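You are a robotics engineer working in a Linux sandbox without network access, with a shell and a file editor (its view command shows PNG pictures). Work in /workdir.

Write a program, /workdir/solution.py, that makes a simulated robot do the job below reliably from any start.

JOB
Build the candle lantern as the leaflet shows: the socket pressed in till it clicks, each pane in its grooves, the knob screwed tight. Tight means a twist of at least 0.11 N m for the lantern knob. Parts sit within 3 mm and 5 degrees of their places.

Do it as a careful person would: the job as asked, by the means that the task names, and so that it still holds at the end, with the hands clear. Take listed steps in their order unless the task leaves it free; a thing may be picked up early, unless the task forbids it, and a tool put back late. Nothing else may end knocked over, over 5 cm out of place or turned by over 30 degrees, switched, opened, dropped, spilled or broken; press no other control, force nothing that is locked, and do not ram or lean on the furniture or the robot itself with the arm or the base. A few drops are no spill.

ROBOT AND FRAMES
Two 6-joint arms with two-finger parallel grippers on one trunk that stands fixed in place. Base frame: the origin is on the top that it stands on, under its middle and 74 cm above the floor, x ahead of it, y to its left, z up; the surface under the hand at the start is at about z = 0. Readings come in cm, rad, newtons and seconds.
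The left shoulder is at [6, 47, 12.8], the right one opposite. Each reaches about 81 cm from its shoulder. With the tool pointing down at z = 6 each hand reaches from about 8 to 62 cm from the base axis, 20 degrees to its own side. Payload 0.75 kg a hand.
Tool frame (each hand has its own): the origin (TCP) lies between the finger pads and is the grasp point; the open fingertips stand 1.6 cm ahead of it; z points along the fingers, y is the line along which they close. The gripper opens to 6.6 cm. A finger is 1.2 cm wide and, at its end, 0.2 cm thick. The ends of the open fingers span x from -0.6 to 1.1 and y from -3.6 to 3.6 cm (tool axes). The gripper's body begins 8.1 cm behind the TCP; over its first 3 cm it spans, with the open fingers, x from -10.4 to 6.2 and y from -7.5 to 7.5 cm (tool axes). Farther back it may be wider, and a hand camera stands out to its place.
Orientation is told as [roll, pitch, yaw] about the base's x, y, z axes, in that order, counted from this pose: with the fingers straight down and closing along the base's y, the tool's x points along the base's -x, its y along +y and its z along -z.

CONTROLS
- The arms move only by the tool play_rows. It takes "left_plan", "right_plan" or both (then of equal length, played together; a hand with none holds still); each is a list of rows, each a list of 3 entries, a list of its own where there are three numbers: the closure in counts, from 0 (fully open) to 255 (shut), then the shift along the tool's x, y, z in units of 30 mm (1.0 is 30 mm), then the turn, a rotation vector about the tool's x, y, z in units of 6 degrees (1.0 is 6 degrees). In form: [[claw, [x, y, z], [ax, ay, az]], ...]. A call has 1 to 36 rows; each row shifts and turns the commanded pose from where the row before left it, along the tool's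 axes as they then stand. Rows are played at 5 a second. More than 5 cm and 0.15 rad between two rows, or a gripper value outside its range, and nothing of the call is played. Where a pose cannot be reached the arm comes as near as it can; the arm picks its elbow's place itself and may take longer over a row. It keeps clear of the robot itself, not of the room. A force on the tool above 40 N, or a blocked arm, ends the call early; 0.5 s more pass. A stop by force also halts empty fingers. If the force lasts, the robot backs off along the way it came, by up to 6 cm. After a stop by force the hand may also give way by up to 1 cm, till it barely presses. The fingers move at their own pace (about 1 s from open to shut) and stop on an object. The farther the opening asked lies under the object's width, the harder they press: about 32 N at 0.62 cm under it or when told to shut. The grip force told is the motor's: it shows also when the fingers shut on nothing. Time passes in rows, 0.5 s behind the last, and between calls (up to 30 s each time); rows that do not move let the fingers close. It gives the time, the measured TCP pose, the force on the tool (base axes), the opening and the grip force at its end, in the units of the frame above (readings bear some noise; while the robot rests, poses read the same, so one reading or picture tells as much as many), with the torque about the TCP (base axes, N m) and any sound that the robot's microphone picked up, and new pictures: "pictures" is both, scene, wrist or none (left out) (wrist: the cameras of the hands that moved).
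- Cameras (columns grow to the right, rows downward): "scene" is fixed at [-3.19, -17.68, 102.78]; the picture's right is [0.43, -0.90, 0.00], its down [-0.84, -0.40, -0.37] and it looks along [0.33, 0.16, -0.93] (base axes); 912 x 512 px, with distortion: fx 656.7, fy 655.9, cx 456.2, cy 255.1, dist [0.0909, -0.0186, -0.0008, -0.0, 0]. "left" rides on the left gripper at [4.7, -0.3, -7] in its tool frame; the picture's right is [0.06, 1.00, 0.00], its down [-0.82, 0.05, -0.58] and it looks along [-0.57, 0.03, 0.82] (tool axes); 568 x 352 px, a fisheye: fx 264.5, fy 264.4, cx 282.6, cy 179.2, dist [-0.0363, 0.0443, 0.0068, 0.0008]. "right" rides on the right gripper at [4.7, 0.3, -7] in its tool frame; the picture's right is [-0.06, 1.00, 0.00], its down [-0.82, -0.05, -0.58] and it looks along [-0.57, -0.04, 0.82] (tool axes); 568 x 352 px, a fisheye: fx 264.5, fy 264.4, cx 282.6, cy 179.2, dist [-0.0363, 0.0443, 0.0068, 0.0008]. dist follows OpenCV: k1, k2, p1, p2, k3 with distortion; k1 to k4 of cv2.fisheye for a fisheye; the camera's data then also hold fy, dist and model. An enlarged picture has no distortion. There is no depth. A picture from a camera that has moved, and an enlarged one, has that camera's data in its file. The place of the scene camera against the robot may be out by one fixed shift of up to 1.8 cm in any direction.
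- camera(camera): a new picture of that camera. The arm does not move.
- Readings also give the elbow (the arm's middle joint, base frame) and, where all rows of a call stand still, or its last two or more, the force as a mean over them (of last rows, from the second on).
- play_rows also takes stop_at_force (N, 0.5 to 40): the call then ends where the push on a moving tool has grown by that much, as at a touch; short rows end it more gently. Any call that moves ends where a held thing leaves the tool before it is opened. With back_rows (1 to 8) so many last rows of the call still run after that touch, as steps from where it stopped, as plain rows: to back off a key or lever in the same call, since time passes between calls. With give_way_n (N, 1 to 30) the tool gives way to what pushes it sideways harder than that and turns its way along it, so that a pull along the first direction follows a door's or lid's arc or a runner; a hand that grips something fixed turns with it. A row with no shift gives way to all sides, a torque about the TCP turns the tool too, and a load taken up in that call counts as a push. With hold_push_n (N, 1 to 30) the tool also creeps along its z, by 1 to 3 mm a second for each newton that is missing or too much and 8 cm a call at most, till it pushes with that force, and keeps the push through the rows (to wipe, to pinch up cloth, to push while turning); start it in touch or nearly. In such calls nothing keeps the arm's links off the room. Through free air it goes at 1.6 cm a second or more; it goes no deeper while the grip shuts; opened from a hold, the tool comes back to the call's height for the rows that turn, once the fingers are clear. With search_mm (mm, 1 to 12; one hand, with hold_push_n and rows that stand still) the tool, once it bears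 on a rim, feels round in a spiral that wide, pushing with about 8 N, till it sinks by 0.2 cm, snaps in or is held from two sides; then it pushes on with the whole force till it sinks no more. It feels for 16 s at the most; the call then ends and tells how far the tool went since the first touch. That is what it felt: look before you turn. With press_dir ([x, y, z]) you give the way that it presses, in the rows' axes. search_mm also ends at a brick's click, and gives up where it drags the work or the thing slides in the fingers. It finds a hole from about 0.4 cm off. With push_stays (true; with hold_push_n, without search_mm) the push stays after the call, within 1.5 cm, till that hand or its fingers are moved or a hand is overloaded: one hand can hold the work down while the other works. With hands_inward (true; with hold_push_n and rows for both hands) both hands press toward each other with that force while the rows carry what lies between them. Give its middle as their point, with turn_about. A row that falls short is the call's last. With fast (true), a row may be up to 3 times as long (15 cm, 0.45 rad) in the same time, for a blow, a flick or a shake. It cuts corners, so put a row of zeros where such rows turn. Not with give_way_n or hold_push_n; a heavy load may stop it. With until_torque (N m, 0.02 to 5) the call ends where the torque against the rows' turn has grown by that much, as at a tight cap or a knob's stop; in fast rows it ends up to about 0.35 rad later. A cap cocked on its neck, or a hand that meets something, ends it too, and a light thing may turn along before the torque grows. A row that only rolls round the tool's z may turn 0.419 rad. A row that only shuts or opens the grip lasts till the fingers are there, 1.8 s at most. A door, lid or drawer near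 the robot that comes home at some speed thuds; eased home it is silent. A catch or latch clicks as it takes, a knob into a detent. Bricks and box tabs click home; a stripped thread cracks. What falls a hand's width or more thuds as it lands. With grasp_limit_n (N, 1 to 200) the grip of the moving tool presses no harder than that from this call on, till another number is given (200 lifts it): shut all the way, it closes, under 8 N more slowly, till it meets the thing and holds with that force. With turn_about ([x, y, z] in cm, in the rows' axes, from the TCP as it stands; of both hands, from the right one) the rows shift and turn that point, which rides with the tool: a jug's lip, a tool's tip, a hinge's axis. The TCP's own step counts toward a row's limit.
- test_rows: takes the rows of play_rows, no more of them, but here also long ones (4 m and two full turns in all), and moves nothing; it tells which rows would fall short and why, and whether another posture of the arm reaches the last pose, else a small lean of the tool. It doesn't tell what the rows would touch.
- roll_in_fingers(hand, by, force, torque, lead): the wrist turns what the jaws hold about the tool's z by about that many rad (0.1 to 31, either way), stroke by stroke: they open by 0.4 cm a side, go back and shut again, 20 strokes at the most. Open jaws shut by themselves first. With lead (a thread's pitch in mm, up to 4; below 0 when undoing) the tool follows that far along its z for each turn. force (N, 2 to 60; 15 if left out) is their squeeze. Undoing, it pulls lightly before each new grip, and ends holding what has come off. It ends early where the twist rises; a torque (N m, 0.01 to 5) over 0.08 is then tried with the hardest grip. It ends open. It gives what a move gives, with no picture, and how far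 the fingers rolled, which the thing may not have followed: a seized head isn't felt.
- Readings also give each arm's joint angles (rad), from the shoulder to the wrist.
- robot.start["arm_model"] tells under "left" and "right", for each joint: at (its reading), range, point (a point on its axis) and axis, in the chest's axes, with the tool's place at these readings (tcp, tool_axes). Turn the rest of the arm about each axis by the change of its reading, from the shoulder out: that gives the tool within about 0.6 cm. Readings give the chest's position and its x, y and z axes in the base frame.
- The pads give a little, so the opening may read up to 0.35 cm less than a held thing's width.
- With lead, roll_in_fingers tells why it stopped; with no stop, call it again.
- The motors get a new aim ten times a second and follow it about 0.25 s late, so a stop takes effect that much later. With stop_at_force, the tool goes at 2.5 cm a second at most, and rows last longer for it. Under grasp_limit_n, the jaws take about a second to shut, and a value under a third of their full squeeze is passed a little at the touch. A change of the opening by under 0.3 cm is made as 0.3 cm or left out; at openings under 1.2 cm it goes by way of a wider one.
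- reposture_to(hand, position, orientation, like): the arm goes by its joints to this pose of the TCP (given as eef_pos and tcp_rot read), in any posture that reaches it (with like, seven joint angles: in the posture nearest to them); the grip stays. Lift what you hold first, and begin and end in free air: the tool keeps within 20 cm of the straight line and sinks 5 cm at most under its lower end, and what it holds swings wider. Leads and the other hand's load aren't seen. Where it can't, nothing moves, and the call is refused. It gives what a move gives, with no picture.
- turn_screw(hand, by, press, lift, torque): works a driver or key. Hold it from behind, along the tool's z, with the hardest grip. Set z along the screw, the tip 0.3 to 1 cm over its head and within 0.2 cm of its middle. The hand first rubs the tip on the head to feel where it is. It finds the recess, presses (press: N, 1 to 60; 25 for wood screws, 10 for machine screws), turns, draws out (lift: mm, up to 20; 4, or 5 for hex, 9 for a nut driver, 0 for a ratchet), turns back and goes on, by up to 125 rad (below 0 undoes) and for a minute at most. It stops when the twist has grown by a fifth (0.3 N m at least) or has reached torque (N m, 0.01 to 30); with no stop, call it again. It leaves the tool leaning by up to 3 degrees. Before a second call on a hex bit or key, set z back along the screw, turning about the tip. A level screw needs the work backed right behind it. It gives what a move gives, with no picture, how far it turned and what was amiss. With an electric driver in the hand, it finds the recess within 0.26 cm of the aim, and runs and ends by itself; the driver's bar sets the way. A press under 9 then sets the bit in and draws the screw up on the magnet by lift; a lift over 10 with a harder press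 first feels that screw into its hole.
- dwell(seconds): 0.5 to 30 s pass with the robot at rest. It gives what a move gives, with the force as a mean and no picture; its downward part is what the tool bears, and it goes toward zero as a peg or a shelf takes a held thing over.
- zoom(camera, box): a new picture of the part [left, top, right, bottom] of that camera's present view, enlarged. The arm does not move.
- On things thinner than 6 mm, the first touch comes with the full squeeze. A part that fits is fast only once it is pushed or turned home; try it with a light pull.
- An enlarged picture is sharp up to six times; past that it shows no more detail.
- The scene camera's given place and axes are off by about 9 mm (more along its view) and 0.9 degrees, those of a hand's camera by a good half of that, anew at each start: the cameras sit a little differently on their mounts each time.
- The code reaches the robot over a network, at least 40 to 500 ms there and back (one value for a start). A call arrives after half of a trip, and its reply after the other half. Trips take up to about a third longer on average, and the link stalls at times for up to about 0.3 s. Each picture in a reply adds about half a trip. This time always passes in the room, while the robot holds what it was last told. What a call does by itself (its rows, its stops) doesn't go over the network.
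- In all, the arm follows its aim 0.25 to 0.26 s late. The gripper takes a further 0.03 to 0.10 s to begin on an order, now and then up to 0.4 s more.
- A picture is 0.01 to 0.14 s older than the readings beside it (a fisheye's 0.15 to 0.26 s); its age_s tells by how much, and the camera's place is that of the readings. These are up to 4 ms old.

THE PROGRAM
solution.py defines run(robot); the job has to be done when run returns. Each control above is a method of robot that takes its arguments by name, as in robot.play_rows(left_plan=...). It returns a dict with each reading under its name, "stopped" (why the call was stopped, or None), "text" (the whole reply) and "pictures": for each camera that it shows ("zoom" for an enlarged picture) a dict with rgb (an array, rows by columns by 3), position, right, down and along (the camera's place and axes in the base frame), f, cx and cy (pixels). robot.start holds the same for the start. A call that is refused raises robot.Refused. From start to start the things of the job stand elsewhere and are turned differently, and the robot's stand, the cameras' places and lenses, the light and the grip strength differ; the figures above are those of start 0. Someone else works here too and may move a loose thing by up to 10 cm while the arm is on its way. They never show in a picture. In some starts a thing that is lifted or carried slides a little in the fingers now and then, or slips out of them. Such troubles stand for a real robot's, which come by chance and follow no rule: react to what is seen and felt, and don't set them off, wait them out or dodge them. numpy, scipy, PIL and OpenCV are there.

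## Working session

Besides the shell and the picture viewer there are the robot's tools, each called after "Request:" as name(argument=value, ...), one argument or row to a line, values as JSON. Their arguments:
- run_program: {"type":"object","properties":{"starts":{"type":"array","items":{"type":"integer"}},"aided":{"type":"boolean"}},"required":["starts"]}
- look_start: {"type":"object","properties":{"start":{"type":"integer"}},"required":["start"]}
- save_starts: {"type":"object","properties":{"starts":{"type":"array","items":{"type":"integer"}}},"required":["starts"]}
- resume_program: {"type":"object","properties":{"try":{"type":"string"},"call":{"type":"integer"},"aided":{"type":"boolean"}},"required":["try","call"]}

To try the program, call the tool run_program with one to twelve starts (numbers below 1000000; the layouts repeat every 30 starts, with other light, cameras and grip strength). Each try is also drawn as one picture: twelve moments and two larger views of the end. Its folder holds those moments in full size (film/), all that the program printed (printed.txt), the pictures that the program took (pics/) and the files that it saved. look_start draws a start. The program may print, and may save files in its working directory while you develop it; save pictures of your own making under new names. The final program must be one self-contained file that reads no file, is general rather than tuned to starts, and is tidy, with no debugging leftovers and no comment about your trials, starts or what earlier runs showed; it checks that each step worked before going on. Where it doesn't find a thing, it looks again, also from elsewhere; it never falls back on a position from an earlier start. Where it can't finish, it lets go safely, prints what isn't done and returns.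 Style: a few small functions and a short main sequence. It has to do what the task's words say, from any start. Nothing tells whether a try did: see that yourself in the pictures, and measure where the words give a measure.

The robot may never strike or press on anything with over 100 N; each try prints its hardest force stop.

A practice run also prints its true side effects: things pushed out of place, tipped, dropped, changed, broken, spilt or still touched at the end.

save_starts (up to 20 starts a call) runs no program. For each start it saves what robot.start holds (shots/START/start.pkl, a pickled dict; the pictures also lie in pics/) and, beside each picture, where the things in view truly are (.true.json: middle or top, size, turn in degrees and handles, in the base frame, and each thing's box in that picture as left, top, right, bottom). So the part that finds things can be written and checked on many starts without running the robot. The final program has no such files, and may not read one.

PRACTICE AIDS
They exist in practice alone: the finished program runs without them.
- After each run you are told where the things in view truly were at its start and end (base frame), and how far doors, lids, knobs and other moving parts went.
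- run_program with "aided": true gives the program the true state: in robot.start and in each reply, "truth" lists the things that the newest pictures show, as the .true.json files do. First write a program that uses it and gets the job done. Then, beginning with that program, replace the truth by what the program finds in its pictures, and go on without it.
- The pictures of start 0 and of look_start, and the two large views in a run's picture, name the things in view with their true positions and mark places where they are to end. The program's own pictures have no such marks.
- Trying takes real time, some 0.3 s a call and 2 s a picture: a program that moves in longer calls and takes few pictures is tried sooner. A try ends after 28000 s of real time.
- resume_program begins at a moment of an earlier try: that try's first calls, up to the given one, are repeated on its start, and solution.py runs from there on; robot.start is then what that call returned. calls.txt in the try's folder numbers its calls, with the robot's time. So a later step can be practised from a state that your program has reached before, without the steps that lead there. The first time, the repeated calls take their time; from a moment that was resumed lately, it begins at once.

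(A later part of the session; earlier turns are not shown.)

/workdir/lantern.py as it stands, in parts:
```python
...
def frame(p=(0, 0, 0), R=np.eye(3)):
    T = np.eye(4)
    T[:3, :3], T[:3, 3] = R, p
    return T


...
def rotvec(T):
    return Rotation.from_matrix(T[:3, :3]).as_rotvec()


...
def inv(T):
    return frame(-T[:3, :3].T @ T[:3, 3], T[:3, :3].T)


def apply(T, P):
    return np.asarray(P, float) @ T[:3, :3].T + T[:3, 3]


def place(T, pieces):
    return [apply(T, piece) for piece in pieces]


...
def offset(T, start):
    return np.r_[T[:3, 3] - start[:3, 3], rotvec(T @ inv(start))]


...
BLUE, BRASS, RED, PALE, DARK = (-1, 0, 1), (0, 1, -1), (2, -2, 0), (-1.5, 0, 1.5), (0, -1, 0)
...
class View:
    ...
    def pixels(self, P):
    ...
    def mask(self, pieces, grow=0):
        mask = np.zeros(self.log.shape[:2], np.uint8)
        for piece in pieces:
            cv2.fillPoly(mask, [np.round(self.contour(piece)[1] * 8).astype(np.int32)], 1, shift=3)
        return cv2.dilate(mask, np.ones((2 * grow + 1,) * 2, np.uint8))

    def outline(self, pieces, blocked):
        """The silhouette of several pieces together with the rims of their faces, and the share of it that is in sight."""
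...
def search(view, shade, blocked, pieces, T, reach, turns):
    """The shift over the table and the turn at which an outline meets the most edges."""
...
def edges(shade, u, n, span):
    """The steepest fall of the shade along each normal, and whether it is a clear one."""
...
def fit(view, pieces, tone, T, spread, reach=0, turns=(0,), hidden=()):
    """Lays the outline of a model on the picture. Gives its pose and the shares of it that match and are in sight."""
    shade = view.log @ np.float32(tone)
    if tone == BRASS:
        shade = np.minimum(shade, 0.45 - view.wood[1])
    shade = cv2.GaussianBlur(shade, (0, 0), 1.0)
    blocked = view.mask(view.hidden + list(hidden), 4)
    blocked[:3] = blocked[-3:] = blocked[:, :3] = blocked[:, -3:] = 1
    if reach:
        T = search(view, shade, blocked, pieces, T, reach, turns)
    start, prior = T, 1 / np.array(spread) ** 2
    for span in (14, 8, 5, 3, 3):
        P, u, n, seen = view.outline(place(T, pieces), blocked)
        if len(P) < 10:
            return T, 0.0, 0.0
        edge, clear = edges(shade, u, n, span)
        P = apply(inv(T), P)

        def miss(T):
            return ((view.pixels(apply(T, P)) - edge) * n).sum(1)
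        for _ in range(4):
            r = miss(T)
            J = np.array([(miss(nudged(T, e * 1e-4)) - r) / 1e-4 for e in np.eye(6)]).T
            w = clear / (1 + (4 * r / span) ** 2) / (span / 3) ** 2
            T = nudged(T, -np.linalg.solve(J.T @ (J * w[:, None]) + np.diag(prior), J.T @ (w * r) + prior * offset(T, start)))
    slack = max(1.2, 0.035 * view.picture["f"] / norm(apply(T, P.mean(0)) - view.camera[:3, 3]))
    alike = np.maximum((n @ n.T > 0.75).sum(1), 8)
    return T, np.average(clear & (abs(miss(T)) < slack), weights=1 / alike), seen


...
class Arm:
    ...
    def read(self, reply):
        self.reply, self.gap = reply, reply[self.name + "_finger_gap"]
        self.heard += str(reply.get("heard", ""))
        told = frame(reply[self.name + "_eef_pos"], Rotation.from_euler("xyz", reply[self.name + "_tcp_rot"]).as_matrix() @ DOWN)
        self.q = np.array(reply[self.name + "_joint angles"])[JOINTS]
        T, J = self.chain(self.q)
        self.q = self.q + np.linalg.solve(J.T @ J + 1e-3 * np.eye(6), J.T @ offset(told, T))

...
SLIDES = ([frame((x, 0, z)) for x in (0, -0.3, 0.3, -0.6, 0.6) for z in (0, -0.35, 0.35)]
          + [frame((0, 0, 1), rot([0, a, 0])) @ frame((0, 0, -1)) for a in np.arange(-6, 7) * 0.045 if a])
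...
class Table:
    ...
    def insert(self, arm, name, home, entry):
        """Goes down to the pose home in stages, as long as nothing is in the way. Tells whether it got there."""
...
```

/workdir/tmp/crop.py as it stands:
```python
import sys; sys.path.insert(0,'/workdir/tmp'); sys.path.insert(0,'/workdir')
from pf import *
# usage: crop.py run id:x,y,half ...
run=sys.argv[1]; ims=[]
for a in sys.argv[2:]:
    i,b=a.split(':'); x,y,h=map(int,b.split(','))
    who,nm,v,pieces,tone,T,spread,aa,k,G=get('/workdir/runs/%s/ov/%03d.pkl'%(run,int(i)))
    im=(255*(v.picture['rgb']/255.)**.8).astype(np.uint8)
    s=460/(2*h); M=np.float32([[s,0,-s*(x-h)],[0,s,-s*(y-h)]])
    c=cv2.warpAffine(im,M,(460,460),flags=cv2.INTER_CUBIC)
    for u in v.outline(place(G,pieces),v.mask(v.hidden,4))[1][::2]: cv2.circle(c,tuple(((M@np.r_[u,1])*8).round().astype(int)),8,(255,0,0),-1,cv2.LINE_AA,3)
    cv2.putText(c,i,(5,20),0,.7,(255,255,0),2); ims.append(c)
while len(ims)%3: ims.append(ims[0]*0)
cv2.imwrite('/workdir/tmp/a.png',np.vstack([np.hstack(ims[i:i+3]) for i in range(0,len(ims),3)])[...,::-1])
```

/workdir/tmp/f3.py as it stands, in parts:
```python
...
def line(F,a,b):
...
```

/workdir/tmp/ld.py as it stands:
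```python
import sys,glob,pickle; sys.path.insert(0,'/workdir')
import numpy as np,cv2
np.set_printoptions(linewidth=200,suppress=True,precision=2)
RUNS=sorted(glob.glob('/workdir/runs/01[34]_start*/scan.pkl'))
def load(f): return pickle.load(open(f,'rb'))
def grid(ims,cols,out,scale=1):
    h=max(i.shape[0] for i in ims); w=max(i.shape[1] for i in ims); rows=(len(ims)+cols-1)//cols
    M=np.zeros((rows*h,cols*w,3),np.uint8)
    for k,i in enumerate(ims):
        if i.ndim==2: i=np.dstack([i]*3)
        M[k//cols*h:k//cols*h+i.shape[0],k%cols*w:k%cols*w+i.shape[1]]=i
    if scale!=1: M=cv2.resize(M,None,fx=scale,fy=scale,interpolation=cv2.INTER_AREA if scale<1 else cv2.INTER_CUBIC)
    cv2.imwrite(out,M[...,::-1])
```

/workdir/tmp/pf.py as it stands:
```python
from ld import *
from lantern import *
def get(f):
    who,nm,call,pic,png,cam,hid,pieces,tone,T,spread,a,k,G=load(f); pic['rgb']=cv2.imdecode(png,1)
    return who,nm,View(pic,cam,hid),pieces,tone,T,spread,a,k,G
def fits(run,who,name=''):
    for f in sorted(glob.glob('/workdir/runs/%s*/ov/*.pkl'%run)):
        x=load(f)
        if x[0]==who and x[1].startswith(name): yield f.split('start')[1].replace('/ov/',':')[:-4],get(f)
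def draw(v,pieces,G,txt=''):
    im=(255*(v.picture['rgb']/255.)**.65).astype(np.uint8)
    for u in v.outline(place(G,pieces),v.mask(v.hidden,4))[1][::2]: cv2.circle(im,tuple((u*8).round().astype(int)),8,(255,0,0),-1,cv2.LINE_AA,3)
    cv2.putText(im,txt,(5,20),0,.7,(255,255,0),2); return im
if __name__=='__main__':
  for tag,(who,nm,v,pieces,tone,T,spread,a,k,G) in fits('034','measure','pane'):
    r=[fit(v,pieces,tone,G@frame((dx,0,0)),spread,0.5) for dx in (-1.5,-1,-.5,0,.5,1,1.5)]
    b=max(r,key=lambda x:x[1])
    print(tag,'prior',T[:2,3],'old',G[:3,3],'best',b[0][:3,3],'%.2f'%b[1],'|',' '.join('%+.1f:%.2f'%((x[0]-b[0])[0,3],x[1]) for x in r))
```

View /workdir/tmp/a.png

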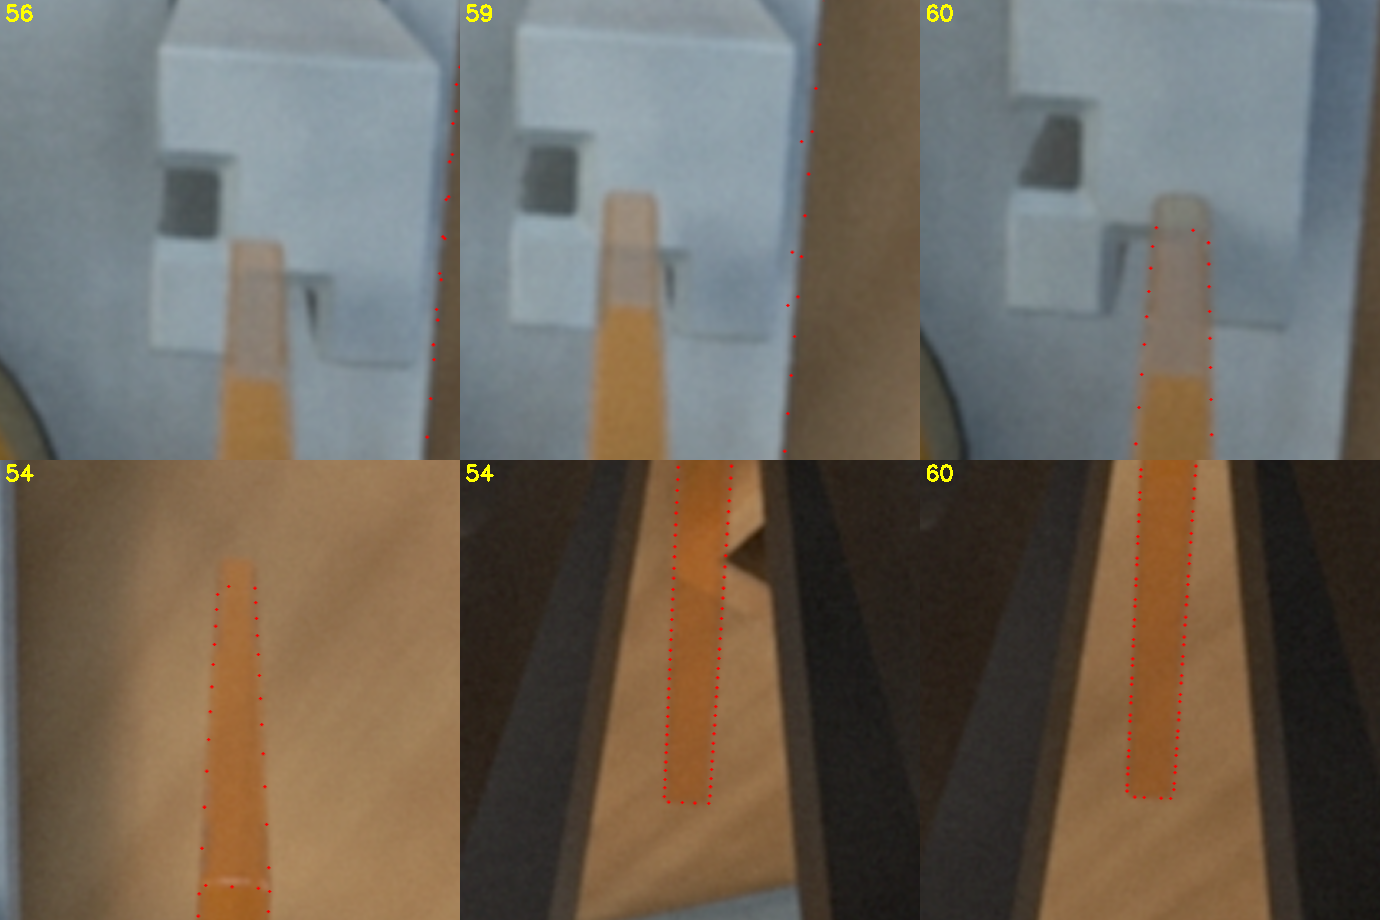

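```bash
cd /workdir; cat > tmp/pl.py <<'E'
import sys; sys.path.insert(0,'/workdir/tmp'); sys.path.insert(0,'/workdir')
from pf import *
np.set_printoptions(precision=2,suppress=True,linewidth=200)
for tag,(who,nm,v,pieces,tone,T,spread,a,k,G) in fits(sys.argv[1],'sight'):
    if len(pieces)!=5 or not a or not a[0]: continue
    hid=list(k.get('hidden',()))
    B,mb,sb=fit(v,pieces[:1],tone,G,[.5,.5,.3,.02,.02,.05],hidden=hid+place(G,pieces[1:]))
    out=''
    for i in range(1,5):
        foot=pieces[i].mean(0)*[1,1,0]+(0,0,1.5); F=G@frame(foot)
        P,m_,s_=fit(v,[pieces[i]-foot],tone,F,[.03,.03,.05,.03,.03,.02],hidden=hid+place(G,pieces[:i]+pieces[i+1:]))
        d=apply(inv(G),apply(P,(0,0,9.5)))-foot
        out+=' | %+.2f %+.2f m%.1f s%.1f'%(d[0],d[1],m_,s_) if s_>.15 else ' | '+' '*21
    print(tag,'n%d'%len(hid),'base tilt',np.degrees(rotvec(inv(G)@B)),out)
E
python tmp/pl.py 037 | head -24; python tmp/pl.py 034_start6[2-6] | head -30
```

```text
69:049 n2 base tilt [0.05 0.54 0.16]  |                       | +0.00 -0.01 m0.9 s0.6 | -0.02 +0.03 m0.9 s0.6 | -0.00 +0.02 m0.7 s0.4
69:055 n2 base tilt [-0.07  0.05  0.05]  | -0.03 +0.01 m1.0 s0.5 |                       | +0.02 +0.00 m0.9 s0.6 | -0.45 -0.03 m0.9 s0.6
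69:058 n2 base tilt [-0.26  0.1   0.07]  | -0.03 +0.01 m0.9 s0.5 |                       | +0.02 +0.00 m0.9 s0.6 | -0.40 -0.02 m0.8 s0.6
69:062 n2 base tilt [-0.19  0.24  0.1 ]  | -0.01 +0.02 m0.9 s0.5 |                       | +0.03 +0.00 m0.9 s0.6 | -0.07 -0.02 m0.8 s0.6
69:066 n2 base tilt [-0.    0.59 -0.  ]  | -0.00 +0.03 m0.9 s0.5 |                       | +0.00 -0.00 m0.9 s0.6 | -0.08 -0.02 m0.8 s0.6
69:070 n2 base tilt [-0.    0.69 -0.05]  | -0.01 +0.02 m0.9 s0.5 |                       | -0.00 -0.00 m0.9 s0.6 | -0.03 -0.01 m0.8 s0.6
69:074 n2 base tilt [ 0.03  0.63 -0.05]  | -0.00 +0.02 m0.9 s0.5 |                       | -0.00 -0.00 m0.9 s0.6 | -0.03 -0.02 m0.8 s0.6
69:077 n2 base tilt [ 0.13  0.74 -0.08]  | -0.00 +0.02 m0.9 s0.6 |                       | -0.01 -0.01 m0.9 s0.6 | -0.03 -0.02 m0.8 s0.6
69:080 n2 base tilt [ 0.29  0.92 -0.13]  | +0.01 +0.02 m0.9 s0.6 |                       | -0.00 +0.00 m0.9 s0.6 | -0.04 -0.03 m0.8 s0.6
69:083 n2 base tilt [-0.01  0.38 -0.01]  | -0.01 +0.02 m0.9 s0.6 |                       | -0.01 -0.01 m0.9 s0.6 | -0.03 -0.01 m0.8 s0.6
69:086 n2 base tilt [ 0.02  0.47 -0.04]  | -0.00 +0.02 m0.9 s0.6 |                       | -0.00 -0.00 m0.9 s0.6 | -0.03 -0.02 m0.9 s0.6
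71:049 n2 base tilt [-0.09  0.28  0.03]  |                       | +0.00 +0.01 m1.0 s0.6 | -0.01 +0.03 m0.9 s0.6 |                      
71:055 n2 base tilt [-0.52 -0.37 -0.  ]  | -0.02 -0.02 m0.9 s0.2 |                       | -0.01 +0.00 m1.0 s0.6 | -0.02 -0.02 m0.8 s0.6
71:061 n2 base tilt [-0.21  0.27 -0.01]  | +0.00 +0.00 m1.0 s0.6 |                       |                       | +0.02 -0.01 m0.8 s0.6
62:047 n1 base tilt [-0.24  0.43  0.07]  |                       | -0.00 +0.00 m0.9 s0.6 | -0.00 +0.03 m0.8 s0.6 | -0.01 +0.01 m0.9 s0.2
62:051 n1 base tilt [-0.67 -0.51  0.1 ]  | -0.01 +0.00 m0.9 s0.2 |                       | +0.03 -0.00 m1.0 s0.6 | -0.03 -0.01 m0.9 s0.6
62:055 n1 base tilt [-0.18  0.27  0.01]  | -0.00 +0.03 m1.0 s0.6 |                       | +0.05 +0.01 m0.9 s0.2 | -0.01 -0.01 m0.9 s0.6
62:059 n1 base tilt [-0.    0.06 -0.02]  | -0.00 -0.00 m0.9 s0.6 | +0.01 +0.01 m0.6 s0.6 | +0.01 -0.01 m0.8 s0.3 |                      
62:068 n4 base tilt [-0.06  0.33  0.06]  |                       | +0.00 +0.01 m0.9 s0.6 |                       |                      
63:046 n1 base tilt [ 0.13 -0.46 -0.01]  | -0.02 +0.02 m1.0 s0.3 | +0.01 +0.02 m1.0 s0.6 | +0.00 +0.01 m1.0 s0.6 |                      
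63:050 n1 base tilt [-0.21 -0.17  0.03]  | -0.02 +0.01 m0.8 s0.4 |                       | +0.01 -0.00 m0.9 s0.6 | -0.05 -0.01 m0.8 s0.6
63:054 n1 base tilt [ 0.43 -0.27  0.06]  | +0.05 -0.05 m0.7 s0.6 | +0.02 -0.02 m0.9 s0.5 |                       | +0.00 +0.01 m1.0 s0.6
63:058 n1 base tilt [-0.14  0.07  0.  ]  | +0.03 -0.03 m0.8 s0.6 | -0.01 +0.00 m1.0 s0.6 |                       | -0.01 +0.02 m0.9 s0.2
63:065 n4 base tilt [0.01 0.05 0.25]  |                       | +0.05 -0.04 m0.9 s0.2 | +0.00 +0.08 m0.9 s0.6 |                      
64:044 n1 base tilt [-0.21  0.47  0.02]  |                       | -0.00 -0.00 m1.0 s0.6 | +0.01 +0.03 m1.0 s0.6 | +0.00 -0.03 m0.9 s0.3
64:049 n1 base tilt [-0.06  0.01  0.01]  |                       | -0.02 +0.02 m0.9 s0.2 | -0.01 +0.02 m1.0 s0.6 | +0.01 -0.00 m1.0 s0.6
64:054 n1 base tilt [ 0.31  0.25 -0.05]  | -0.00 +0.01 m1.0 s0.6 |                       |                       | -0.04 -0.04 m0.8 s0.6
64:060 n1 base tilt [ 0.39 -0.08 -0.11]  | -0.01 +0.00 m1.0 s0.6 |                       |                       | -0.03 -0.04 m0.8 s0.6
64:065 n1 base tilt [ 0.41  0.26 -0.1 ]  | -0.01 +0.01 m0.9 s0.6 |                       |                       | -0.04 -0.05 m0.8 s0.6
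64:071 n1 base tilt [ 0.08  0.21 -0.01]  | +0.46 -0.00 m0.9 s0.6 |                       |                       | -0.02 -0.03 m0.8 s0.6
64:077 n1 base tilt [ 0.12 -0.03 -0.05]  | +0.00 +0.00 m0.9 s0.6 |                       | +0.01 +0.01 m0.9 s0.2 | -0.02 -0.04 m0.9 s0.6
64:082 n1 base tilt [-0.95  0.12  3.2 ]  | -0.00 +0.00 m0.0 s0.6 | +0.02 -0.03 m0.0 s0.6 | -0.27 -0.09 m0.2 s0.3 |                      
64:084 n1 base tilt [0.14 0.58 0.28]  | -0.00 +0.00 m0.0 s0.6 | +0.04 +0.04 m0.0 s0.6 | +0.00 -0.00 m0.0 s0.3 |                      
64:086 n1 base tilt [-0.43  0.07  2.49]  | +0.00 -0.00 m0.0 s0.6 | +0.00 +0.00 m0.0 s0.6 | +0.08 +0.13 m0.2 s0.5 |                      
64:088 n1 base tilt [-0.48  0.1   2.35]  | -0.00 +0.00 m0.0 s0.6 | -0.09 -0.00 m0.0 s0.6 | +0.08 -0.00 m0.0 s0.3 |                      
64:090 n1 base tilt [-0.56 -0.02  3.16]  | +0.00 -0.00 m0.0 s0.6 | -0.14 +0.20 m0.0 s0.6 | -0.01 +0.00 m0.1 s0.3 |                      
64:092 n1 base tilt [-0.09 -0.1  -1.09]  | -0.00 +0.00 m0.0 s0.6 | -0.01 +0.01 m0.0 s0.6 | -0.04 -0.00 m0.0 s0.3 |                      
65:044 n1 base tilt [-0.05 -0.74 -0.06]  | +0.01 +0.03 m1.0 s0.3 | +0.01 +0.02 m0.9 s0.6 | +0.00 -0.01 m1.0 s0.6 |                      
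65:048 n1 base tilt [-0.29 -0.52  0.03]  | +0.00 +0.00 m0.9 s0.4 |                       | +0.01 -0.00 m0.9 s0.6 | -0.07 +0.01 m0.7 s0.6
65:052 n1 base tilt [ 0.38 -0.3   0.04]  | +0.03 -0.01 m0.7 s0.6 | +0.03 -0.03 m1.0 s0.5 |                       | -0.00 +0.01 m1.0 s0.6
65:056 n1 base tilt [ 0.11  0.46 -0.01]  | +0.02 -0.02 m0.7 s0.6 | +0.09 +0.00 m0.8 s0.6 |                       | -0.00 +0.00 m0.9 s0.2
65:063 n4 base tilt [-0.13  0.08 -0.12]  | -0.02 -0.03 m0.3 s0.3 | -0.02 +0.00 m0.9 s0.6 |                       |                      
66:047 n1 base tilt [-0.06 -0.34 -0.13]  |                       | +0.01 +0.03 m0.9 s0.6 | -0.00 +0.01 m1.0 s0.6 |                      
66:051 n1 base tilt [-0.53 -0.1   0.01]  | -0.02 -0.00 m0.9 s0.2 |                       | -0.02 +0.00 m1.0 s0.6 | -0.02 -0.03 m0.8 s0.6
```

```bash
cd /workdir && cat > tmp/pc.py <<'E'
import sys; sys.path.insert(0,'/workdir/tmp'); sys.path.insert(0,'/workdir')
from pf import *
ims=[]
for run in ('037','034'):
  for tag,(who,nm,v,pieces,tone,T,spread,a,k,G) in fits(run,'inspect','pane'):
    P=apply(G,pieces[0]); bot=P[P[:,2]>P[:,2].mean()]; c=bot[bot[:,0]>bot[:,0].mean()].mean(0)
    x,y=v.pixels(c[None])[0]; h=25; s=2; M=np.float32([[s,0,-s*(x-h)],[0,s,-s*(y-h)]])
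    im=(255*(v.picture['rgb']/255.)**.8).astype(np.uint8)
    cr=cv2.warpAffine(im,M,(100,100),flags=cv2.INTER_CUBIC)
    sh=cv2.GaussianBlur(v.log@np.float32(RED),(0,0),1); sh=cv2.warpAffine(sh,M,(100,100),flags=cv2.INTER_CUBIC)
    sh=np.uint8(np.clip(128+(sh-np.median(sh))*300,0,255))[...,None].repeat(3,2)
    for q in (cr,sh): cv2.line(q,(0,50),(20,50),(255,0,0)); cv2.line(q,(80,50),(99,50),(255,0,0))
    cv2.putText(cr,tag,(2,12),0,.4,(255,255,0),1); ims.append(np.vstack([cr,sh]))
print(len(ims)); ims=ims[:70]
while len(ims)%14: ims.append(ims[0]*0)
cv2.imwrite('/workdir/tmp/a.png',np.vstack([np.hstack(ims[i:i+14]) for i in range(0,len(ims),14)])[...,::-1])
E
python tmp/pc.py
```

```text
72
```

View /workdir/tmp/a.png

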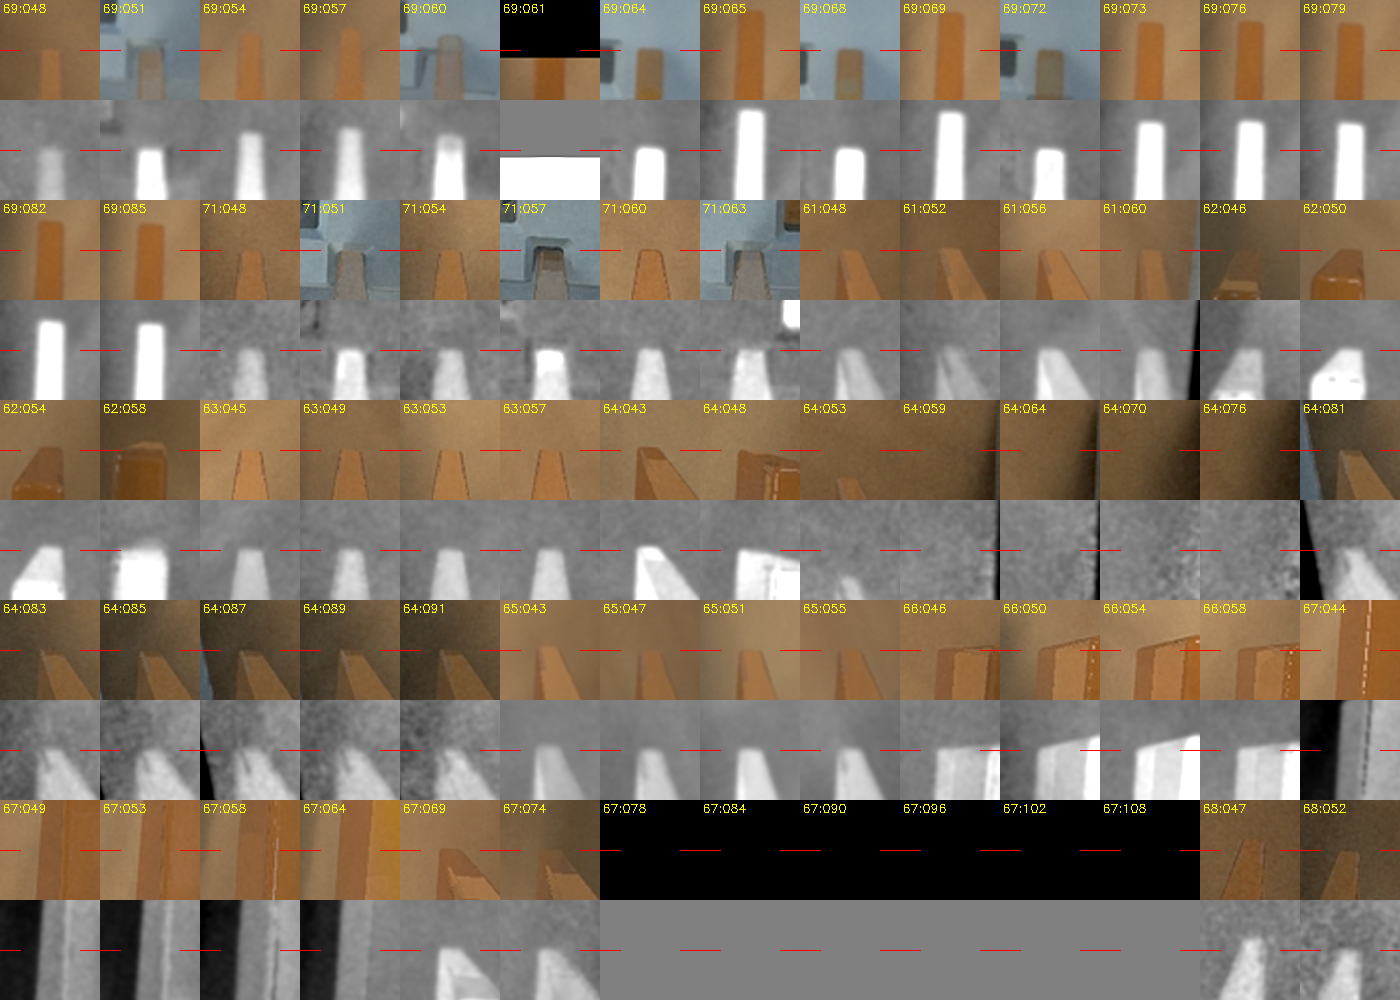

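```bash
cd /workdir && cp lantern.py tmp/lantern_v3.py && cat > tmp/pd.py <<'E'
import sys; sys.path.insert(0,'/workdir/tmp'); sys.path.insert(0,'/workdir')
from pf import *
np.set_printoptions(precision=2,suppress=True,linewidth=200)
for i in (57,65):
    who,nm,v,pieces,tone,T,spread,a,k,G=get('/workdir/runs/037_start69/ov/%03d.pkl'%i)
    for S in [SLIDES[0]]+SLIDES[18:24]:
        F,m_,s_=fit(v,pieces,tone,S,spread)
        P,u,n,seen=v.outline(place(F,pieces),v.mask(v.hidden,4))
        sh=cv2.GaussianBlur(v.log@np.float32(RED),(0,0),1.)
        e,c=edges(sh,u,n,3); end=abs(n[:,1])>.7
        print(i,'%.3f'%rotvec(S)[1],offset(F,np.eye(4))*[1,1,1,57,57,57],'%.2f'%m_,' '.join('%d:%s'%(y,'%.1f'%d if cc else 'x') for y,d,cc in zip(u[end,1],((e-u)*n).sum(1)[end],c[end])))
E
python tmp/pd.py
```

```text
57 0.000 [-0.02  0.    0.03 -0.03 -0.04  0.01] 0.86 502:0.1 502:0.0 502:0.1 78:x 78:x 79:x 502:0.1 502:0.0 502:0.1 171:-0.5 171:0.1 172:0.3 172:0.3 172:-0.1
57 -0.135 [ 0.19  0.    0.21 -0.04 -5.14  0.07] 0.64 502:-0.5 502:0.2 502:0.2 501:-0.2 95:x 95:x 502:0.0 502:0.1 502:0.2 501:x 146:x 146:x 146:x 146:x 147:x
57 -0.090 [-0.05  0.    0.09 -0.04 -0.67  0.02] 0.85 502:-0.1 502:-0.1 502:0.0 82:x 82:x 83:x 502:-0.1 502:-0.1 502:0.0 171:-0.7 171:-0.1 171:0.1 172:0.2 172:-0.1
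57 -0.045 [-0.04  0.    0.06 -0.04 -0.3   0.02] 0.87 502:0.1 502:-0.0 502:0.1 80:x 80:x 502:0.0 502:-0.0 502:0.1 171:-0.7 171:-0.0 171:0.2 172:0.2 172:-0.1
57 0.045 [-0.    0.   -0.01  0.    0.31  0.01] 0.85 502:0.2 502:0.1 502:0.2 76:x 76:x 502:0.2 502:0.1 502:0.2 171:-0.4 171:0.2 172:0.3 172:0.4 172:0.0
57 0.090 [-0.25  0.   -0.08 -0.    3.94 -0.02] 0.79 502:x 502:0.2 502:0.2 501:-0.1 68:0.4 68:0.4 68:0.0 502:-0.3 502:0.2 502:0.2 501:-0.2 197:x 197:x 197:x 197:x 197:x
57 0.135 [-0.23  0.    0.04 -0.05  5.47 -0.06] 0.44 493:x 493:x 493:x 492:x 58:x 58:x 59:x 493:x 493:x 493:x 492:x 195:x 196:x 196:x 196:x 196:x
65 0.000 [-0.07  0.   -0.08  0.05  1.46 -0.03] 0.64 511:0.1 511:-0.0 511:x 79:x 79:x 79:x 511:0.2 511:0.0 511:x 302:x 302:x 302:x 302:x 302:x
65 -0.135 [ 0.37 -0.    0.15 -0.06 -5.07  0.01] 0.60 511:0.1 511:0.1 511:x 94:x 94:x 95:x 511:0.2 511:-0.0 511:x 254:x 254:x 254:x 255:x 255:x
65 -0.090 [ 0.22 -0.    0.07  0.   -2.75 -0.01] 0.59 511:0.2 511:-0.2 511:x 88:x 89:x 89:x 511:0.1 511:-0.0 511:x 270:x 270:x 271:x 271:x 271:x
65 -0.045 [ 0.07 -0.   -0.    0.01 -0.53 -0.03] 0.61 511:0.1 511:0.0 511:x 83:x 84:x 84:x 511:0.1 511:-0.1 511:x 287:x 287:x 287:x 287:x 287:x
65 0.045 [-0.17  0.   -0.13  0.08  2.95 -0.04] 0.65 511:0.2 511:-0.1 511:x 76:x 76:x 77:x 511:0.2 511:0.1 511:x 313:x 314:x 314:x 314:x 314:x
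65 0.090 [-0.22  0.   -0.08  0.11  4.5  -0.07] 0.51 507:x 506:x 506:x 70:x 70:x 70:x 507:x 506:x 506:x 318:x 319:x 319:x 319:x 319:x
65 0.135 [-0.24  0.    0.01  0.16  6.45 -0.07] 0.62 499:x 499:x 499:x 60:-0.1 60:0.1 60:0.3 499:x 499:x 499:x
```

```bash
cd /workdir && python - <<'E'
s=open('lantern.py').read()
s=s.replace("""        P = apply(inv(T), P)

        def miss(T):""","""        P, weight = apply(inv(T), P), 60 / np.maximum((n @ n.T > 0.75).sum(1), 8)

        def miss(T):""")
s=s.replace("w = clear / (1 + (4 * r / span) ** 2) / (span / 3) ** 2","w = clear * weight / (1 + (4 * r / span) ** 2) / (span / 3) ** 2")
s=s.replace("""    alike = np.maximum((n @ n.T > 0.75).sum(1), 8)
    return T, np.average(clear & (abs(miss(T)) < slack), weights=1 / alike), seen""","""    return T, np.average(clear & (abs(miss(T)) < slack), weights=weight), seen""")
open('lantern.py','w').write(s)
E
python tmp/pd.py
```

```text
57 0.000 [ 0.07 -0.   -0.15  0.1   1.5  -0.01] 0.92 502:0.1 502:-0.0 502:0.0 67:x 67:0.2 68:0.1 502:0.1 502:-0.0 502:0.1 171:x 171:0.0 172:0.3 172:0.3 172:-0.1
57 -0.135 [ 0.22  0.    0.27  0.09 -6.56  0.12] 0.63 502:x 502:0.1 502:0.1 502:-0.2 100:x 100:x 101:x 502:-0.9 502:0.1 502:0.1 502:-0.1 141:x 141:x 142:x 142:x 142:x
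57 -0.090 [-0.1   0.01  0.19 -0.17 -1.52  0.05] 0.79 502:-0.0 502:-0.1 502:0.0 88:x 88:x 89:x 502:-0.1 502:-0.1 502:0.1 171:-0.7 171:-0.1 171:0.1 172:0.2 172:-0.1
57 -0.045 [-0.05  0.    0.1  -0.09 -0.64  0.02] 0.85 502:0.0 502:0.0 502:0.1 82:x 82:x 83:x 502:0.0 502:0.0 502:0.1 171:x 171:-0.0 171:0.2 172:0.3 172:-0.1
57 0.045 [ 0.07 -0.   -0.15  0.07  1.5  -0.02] 0.92 502:0.1 502:-0.0 502:0.0 67:x 67:0.3 68:0.2 502:0.1 502:-0.0 502:0.1 171:-0.5 171:0.1 172:0.3 172:0.3 172:-0.2
57 0.090 [ 0.07 -0.   -0.15  0.11  1.51 -0.01] 0.93 502:-0.1 502:-0.0 502:0.1 502:x 67:-0.2 67:0.2 68:0.0 502:0.1 502:-0.0 502:0.1 171:-0.5 171:0.1 172:0.3 172:0.3 172:-0.2
57 0.135 [-0.27  0.    0.04 -0.04  6.4  -0.08] 0.47 491:x 491:x 491:x 55:x 55:x 55:x 491:x 491:x 491:x 200:x 200:x 200:x 200:x 200:x
65 0.000 [-0.02 -0.   -0.05  0.03  0.78 -0.03] 0.62 511:0.2 511:-0.1 511:x 81:x 81:x 81:x 511:0.1 511:-0.1 511:x 296:x 297:x 297:x 297:x 297:x
65 -0.135 [ 0.4  -0.    0.22 -0.09 -6.16  0.02] 0.60 511:0.1 511:-0.2 511:x 99:x 99:x 99:x 511:0.1 511:-0.2 511:x 248:x 249:x 249:x 249:x 249:x
65 -0.090 [ 0.28 -0.    0.1  -0.02 -3.75 -0.  ] 0.59 511:-0.0 511:-0.0 511:x 91:x 91:x 91:x 511:0.1 511:-0.1 511:x 263:x 263:x 264:x 264:x 264:x
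65 -0.045 [ 0.12 -0.    0.03 -0.   -1.4  -0.03] 0.59 511:0.1 511:-0.0 511:x 86:x 86:x 86:x 511:0.2 511:-0.1 511:x 280:x 281:x 281:x 281:x 281:x
65 0.045 [ 0.03 -0.01 -0.41  0.08  4.02 -0.09] 0.65 511:0.1 511:-0.1 511:x 60:-0.1 60:0.0 60:0.2 511:0.1 511:-0.2 511:x 312:x 312:x 312:x 312:x 313:x
65 0.090 [-0.18 -0.   -0.41  0.08  5.89 -0.08] 0.76 511:0.1 511:-0.1 511:x 60:-0.1 60:0.0 60:0.2 511:0.2 511:-0.2 511:x
65 0.135 [-0.28  0.   -0.01  0.17  6.78 -0.07] 0.75 500:x 500:x 499:x 60:-0.2 60:0.0 60:0.2 500:x 500:x 499:x
```

```bash
cd /workdir && cat > tmp/sk.py <<'E'
import re,glob,sys
for f in sorted(glob.glob('/workdir/runs/%s*/log.txt'%sys.argv[1])):
    L=open(f).read().split('\n'); part=''; out=[]
    for i,l in enumerate(L):
        m=re.search(r'PICK (\w+ ?\d?)',l)
        if m: part=m.group(1).strip()
        m=re.search(r'sink dz (\S+) F \[(.*?)\](.*)',l)
        if m and part.startswith(sys.argv[2]):
            res=next((('ok' if 'DEPTH' in k else 'MISS') for k in L[i:] if 'DEPTH' in k or 'MISSED' in k or 'TROUBLE' in k),'?')
            tq=re.search(r'tq \[(.*?)\]',m.group(3))
            out.append('%s %s F%s%s %s'%(part[-1],m.group(1),m.group(2).split(',')[2],' t'+tq.group(1).split()[1] if tq else '',res))
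    print(f.split('/')[-2][-2:],' | '.join(out))
E
python tmp/sk.py 034 pane; python tmp/sk.py 037 pane; echo; python tmp/sk.py 034 post; python tmp/sk.py 037 post
```

```text
61 1 0.09 F 1.1 ok | 2 0.03 F 1.2 ok | 3 0.07 F 1.8 ok | 4 -0.05 F 2.4 ok
62 1 0.01 F 0.8 ok | 2 0.01 F 1.0 ok | 3 -0.07 F 2.3 ok | 4 0.57 F 5.1 MISS | 4 0.54 F 5.3 MISS | 4 0.02 F 1.6 ok
63 1 -0.03 F 0.9 ok | 2 -0.01 F 1.7 ok | 3 -0.02 F 2.2 ok | 4 -0.00 F 2.2 ok
64 1 0.06 F 1.2 ok | 2 0.06 F 1.2 ok | 3 0.48 F 9.3 MISS | 3 0.45 F 6.8 MISS | 3 0.23 F 10.1 MISS | 3 0.12 F 1.1 MISS | 3 -0.23 F 0.8 MISS | 3 -0.04 F 1.3 MISS | 3 0.01 F 1.2 MISS | 3 0.11 F 1.2 MISS | 3 0.18 F 1.2 MISS | 3 0.07 F 0.9 MISS | 3 0.17 F 1.1 MISS | 3 -0.13 F 1.4 MISS | 3 0.18 F 2.4 MISS | 3 0.26 F 1.5 MISS | 3 -0.17 F 1.6 ok
65 1 0.06 F 1.9 ok | 2 0.03 F 2.3 ok | 3 -0.10 F 1.0 ok | 4 0.10 F 1.5 ok
66 1 0.11 F 1.6 ok | 2 0.12 F 0.8 ok | 3 -0.06 F 1.6 ok | 4 0.09 F 1.7 ok
67 1 0.19 F 9.5 MISS | 1 -0.05 F 1.4 MISS | 1 0.09 F 0.9 MISS | 1 0.10 F 1.8 MISS | 1 -0.08 F 2.0 MISS | 1 0.08 F 1.4 MISS | 1 0.12 F 1.9 MISS | 1 0.20 F 1.5 MISS | 1 -0.13 F 2.0 MISS | 1 0.05 F 2.0 MISS | 1 -0.00 F 1.8 ok | 2 0.36 F 0.7 MISS | 2 0.13 F 0.5 ok | 3 0.07 F 1.8 ok | 4 0.03 F 1.6 MISS | 4 0.07 F 1.4 MISS | 4 -0.14 F 2.1 MISS | 4 0.00 F 1.9 MISS | 4 0.07 F 1.8 MISS | 4 0.08 F 1.3 MISS | 4 -0.03 F 1.4 MISS | 4 0.01 F 1.4 MISS | 4 -0.05 F 2.3 MISS | 4 0.04 F 1.1 MISS | 4 -0.02 F 2.1 MISS | 4 0.02 F 1.6 MISS | 4 -0.12 F 1.7 MISS | 4 -0.04 F 2.2 MISS | 4 0.04 F 2.3 MISS | 4 -0.03 F 1.3 MISS | 4 -0.01 F 0.7 MISS | 4 0.05 F 2.2 MISS | 4 -0.02 F 2.1 MISS | 4 0.15 F 1.4 MISS | 4 0.04 F 2.1 ok
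68 1 0.56 F 3.7 MISS | 1 -0.09 F 0.7 ok | 2 -0.20 F 0.1 ok | 3 0.05 F 1.5 ok | 4 0.10 F 1.7 ok
69 1 -0.02 F 2.4 t-0.05 ok | 2 0.38 F 10.7 t0.29 MISS | 2 0.31 F 11.6 t0.22 MISS | 2 -0.03 F 2.3 t0.12 MISS | 2 0.05 F 5.6 t0.03 MISS | 2 0.17 F 6.2 t0.2 MISS | 2 0.36 F 9.6 t0.27 MISS | 2 0.39 F 9.1 t0.24 MISS | 2 0.37 F 8.1 t0.19 MISS | 2 0.37 F 8.0 t0.19 MISS | 2 0.37 F 9.6 t0.26 MISS
71 1 0.04 F 0.4 t-0.01 ok | 2 0.07 F 0.5 t0.04 ok | 3 0.03 F 2.0 t-0.03 ok
79 

61 1 -0.04 F 2.6 ok | 2 -0.04 F 2.1 ok | 3 -0.03 F 2.1 ok | 4 0.11 F 1.5 ok
62 1 -0.05 F 1.7 ok | 2 0.02 F 1.6 ok | 3 -0.00 F 1.8 ok | 4 -0.03 F 1.5 ok
63 1 -0.03 F 2.3 ok | 2 -0.03 F 2.4 ok | 3 0.06 F 2.6 ok | 4 -0.02 F 2.4 ok
64 1 0.03 F 1.0 ok | 2 0.08 F 1.4 ok | 3 -0.03 F 1.2 ok | 4 0.04 F 1.8 ok
65 1 -0.03 F 1.5 ok | 2 -0.03 F 2.4 ok | 3 0.00 F 2.2 ok | 4 0.02 F 2.3 ok
66 1 0.08 F 2.3 ok | 2 0.23 F 2.1 ok | 3 0.44 F 14.2 MISS | 3 0.02 F 2.4 ok | 4 0.02 F 1.2 ok
67 1 0.03 F 1.8 ok | 2 0.36 F 2.7 MISS | 2 0.06 F 1.2 ok | 3 0.03 F 1.8 ok | 4 0.04 F 2.1 ok
68 1 0.00 F 0.4 ok | 2 0.10 F 1.5 ok | 3 -0.01 F 1.2 ok | 4 0.07 F 2.7 ok
69 1 -0.06 F 1.5 t-0. ok | 2 0.05 F 1.9 t-0.04 ok | 3 0.00 F 1.5 t-0.01 ok | 4 -0.00 F 1.7 t-0.02 ok
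71 1 -0.04 F 1.3 t0. ok | 2 0.05 F 2.1 t-0.06 ok | 3 -0.06 F 2.4 t-0.04 ok | 4 -0.00 F 3.0 t-0.05 ok
79 
```

```bash
cd /workdir && cat > tmp/pd2.py <<'E'
import sys; sys.path.insert(0,'/workdir/tmp'); sys.path.insert(0,'/workdir')
from pf import *
np.set_printoptions(precision=2,suppress=True,linewidth=200)
who,nm,v,pieces,tone,T,spread,a,k,G=get('/workdir/runs/037_start79/ov/032.pkl')
print(a,T[:3,3],v.camera[:3,3],v.picture['f'])
ims=[draw(v,pieces,T,'was')]
for reach in (0,0.5,1,1.5,2.5):
    F,m_,s_=fit(v,pieces,tone,T,spread,reach,**k); print(reach,offset(F,T)*[1,1,1,57,57,57],m_,s_)
sh=v.log@np.float32(tone); b=v.mask(v.hidden+list(k['hidden']),4)
ims.append(np.uint8(np.clip(200+sh*150,0,255)*(1-b*.5))[...,None].repeat(3,2))
cv2.imwrite('/workdir/tmp/a.png',np.hstack(ims)[...,::-1])
E
python tmp/pd2.py
```

```text
(1.5,) [14.07 18.44 -0.06] [ 7.39 26.08 17.34] 243.7
0 [0.96 0.24 0.05 0.13 0.06 0.13] 0.9343869731800766 0.6989795918367347
0.5 [0.96 0.24 0.05 0.14 0.01 0.15] 0.9343869731800766 0.6989795918367347
1 [ 0.96  0.23  0.05  0.14 -0.01  0.16] 0.9343869731800766 0.6989795918367347
1.5 [ 0.23 -1.04  0.03 -0.05 -0.05  0.06] 0.3937134502923978 0.8584905660377359
2.5 [0.96 0.24 0.05 0.13 0.05 0.13] 0.9343869731800766 0.6989795918367347
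```

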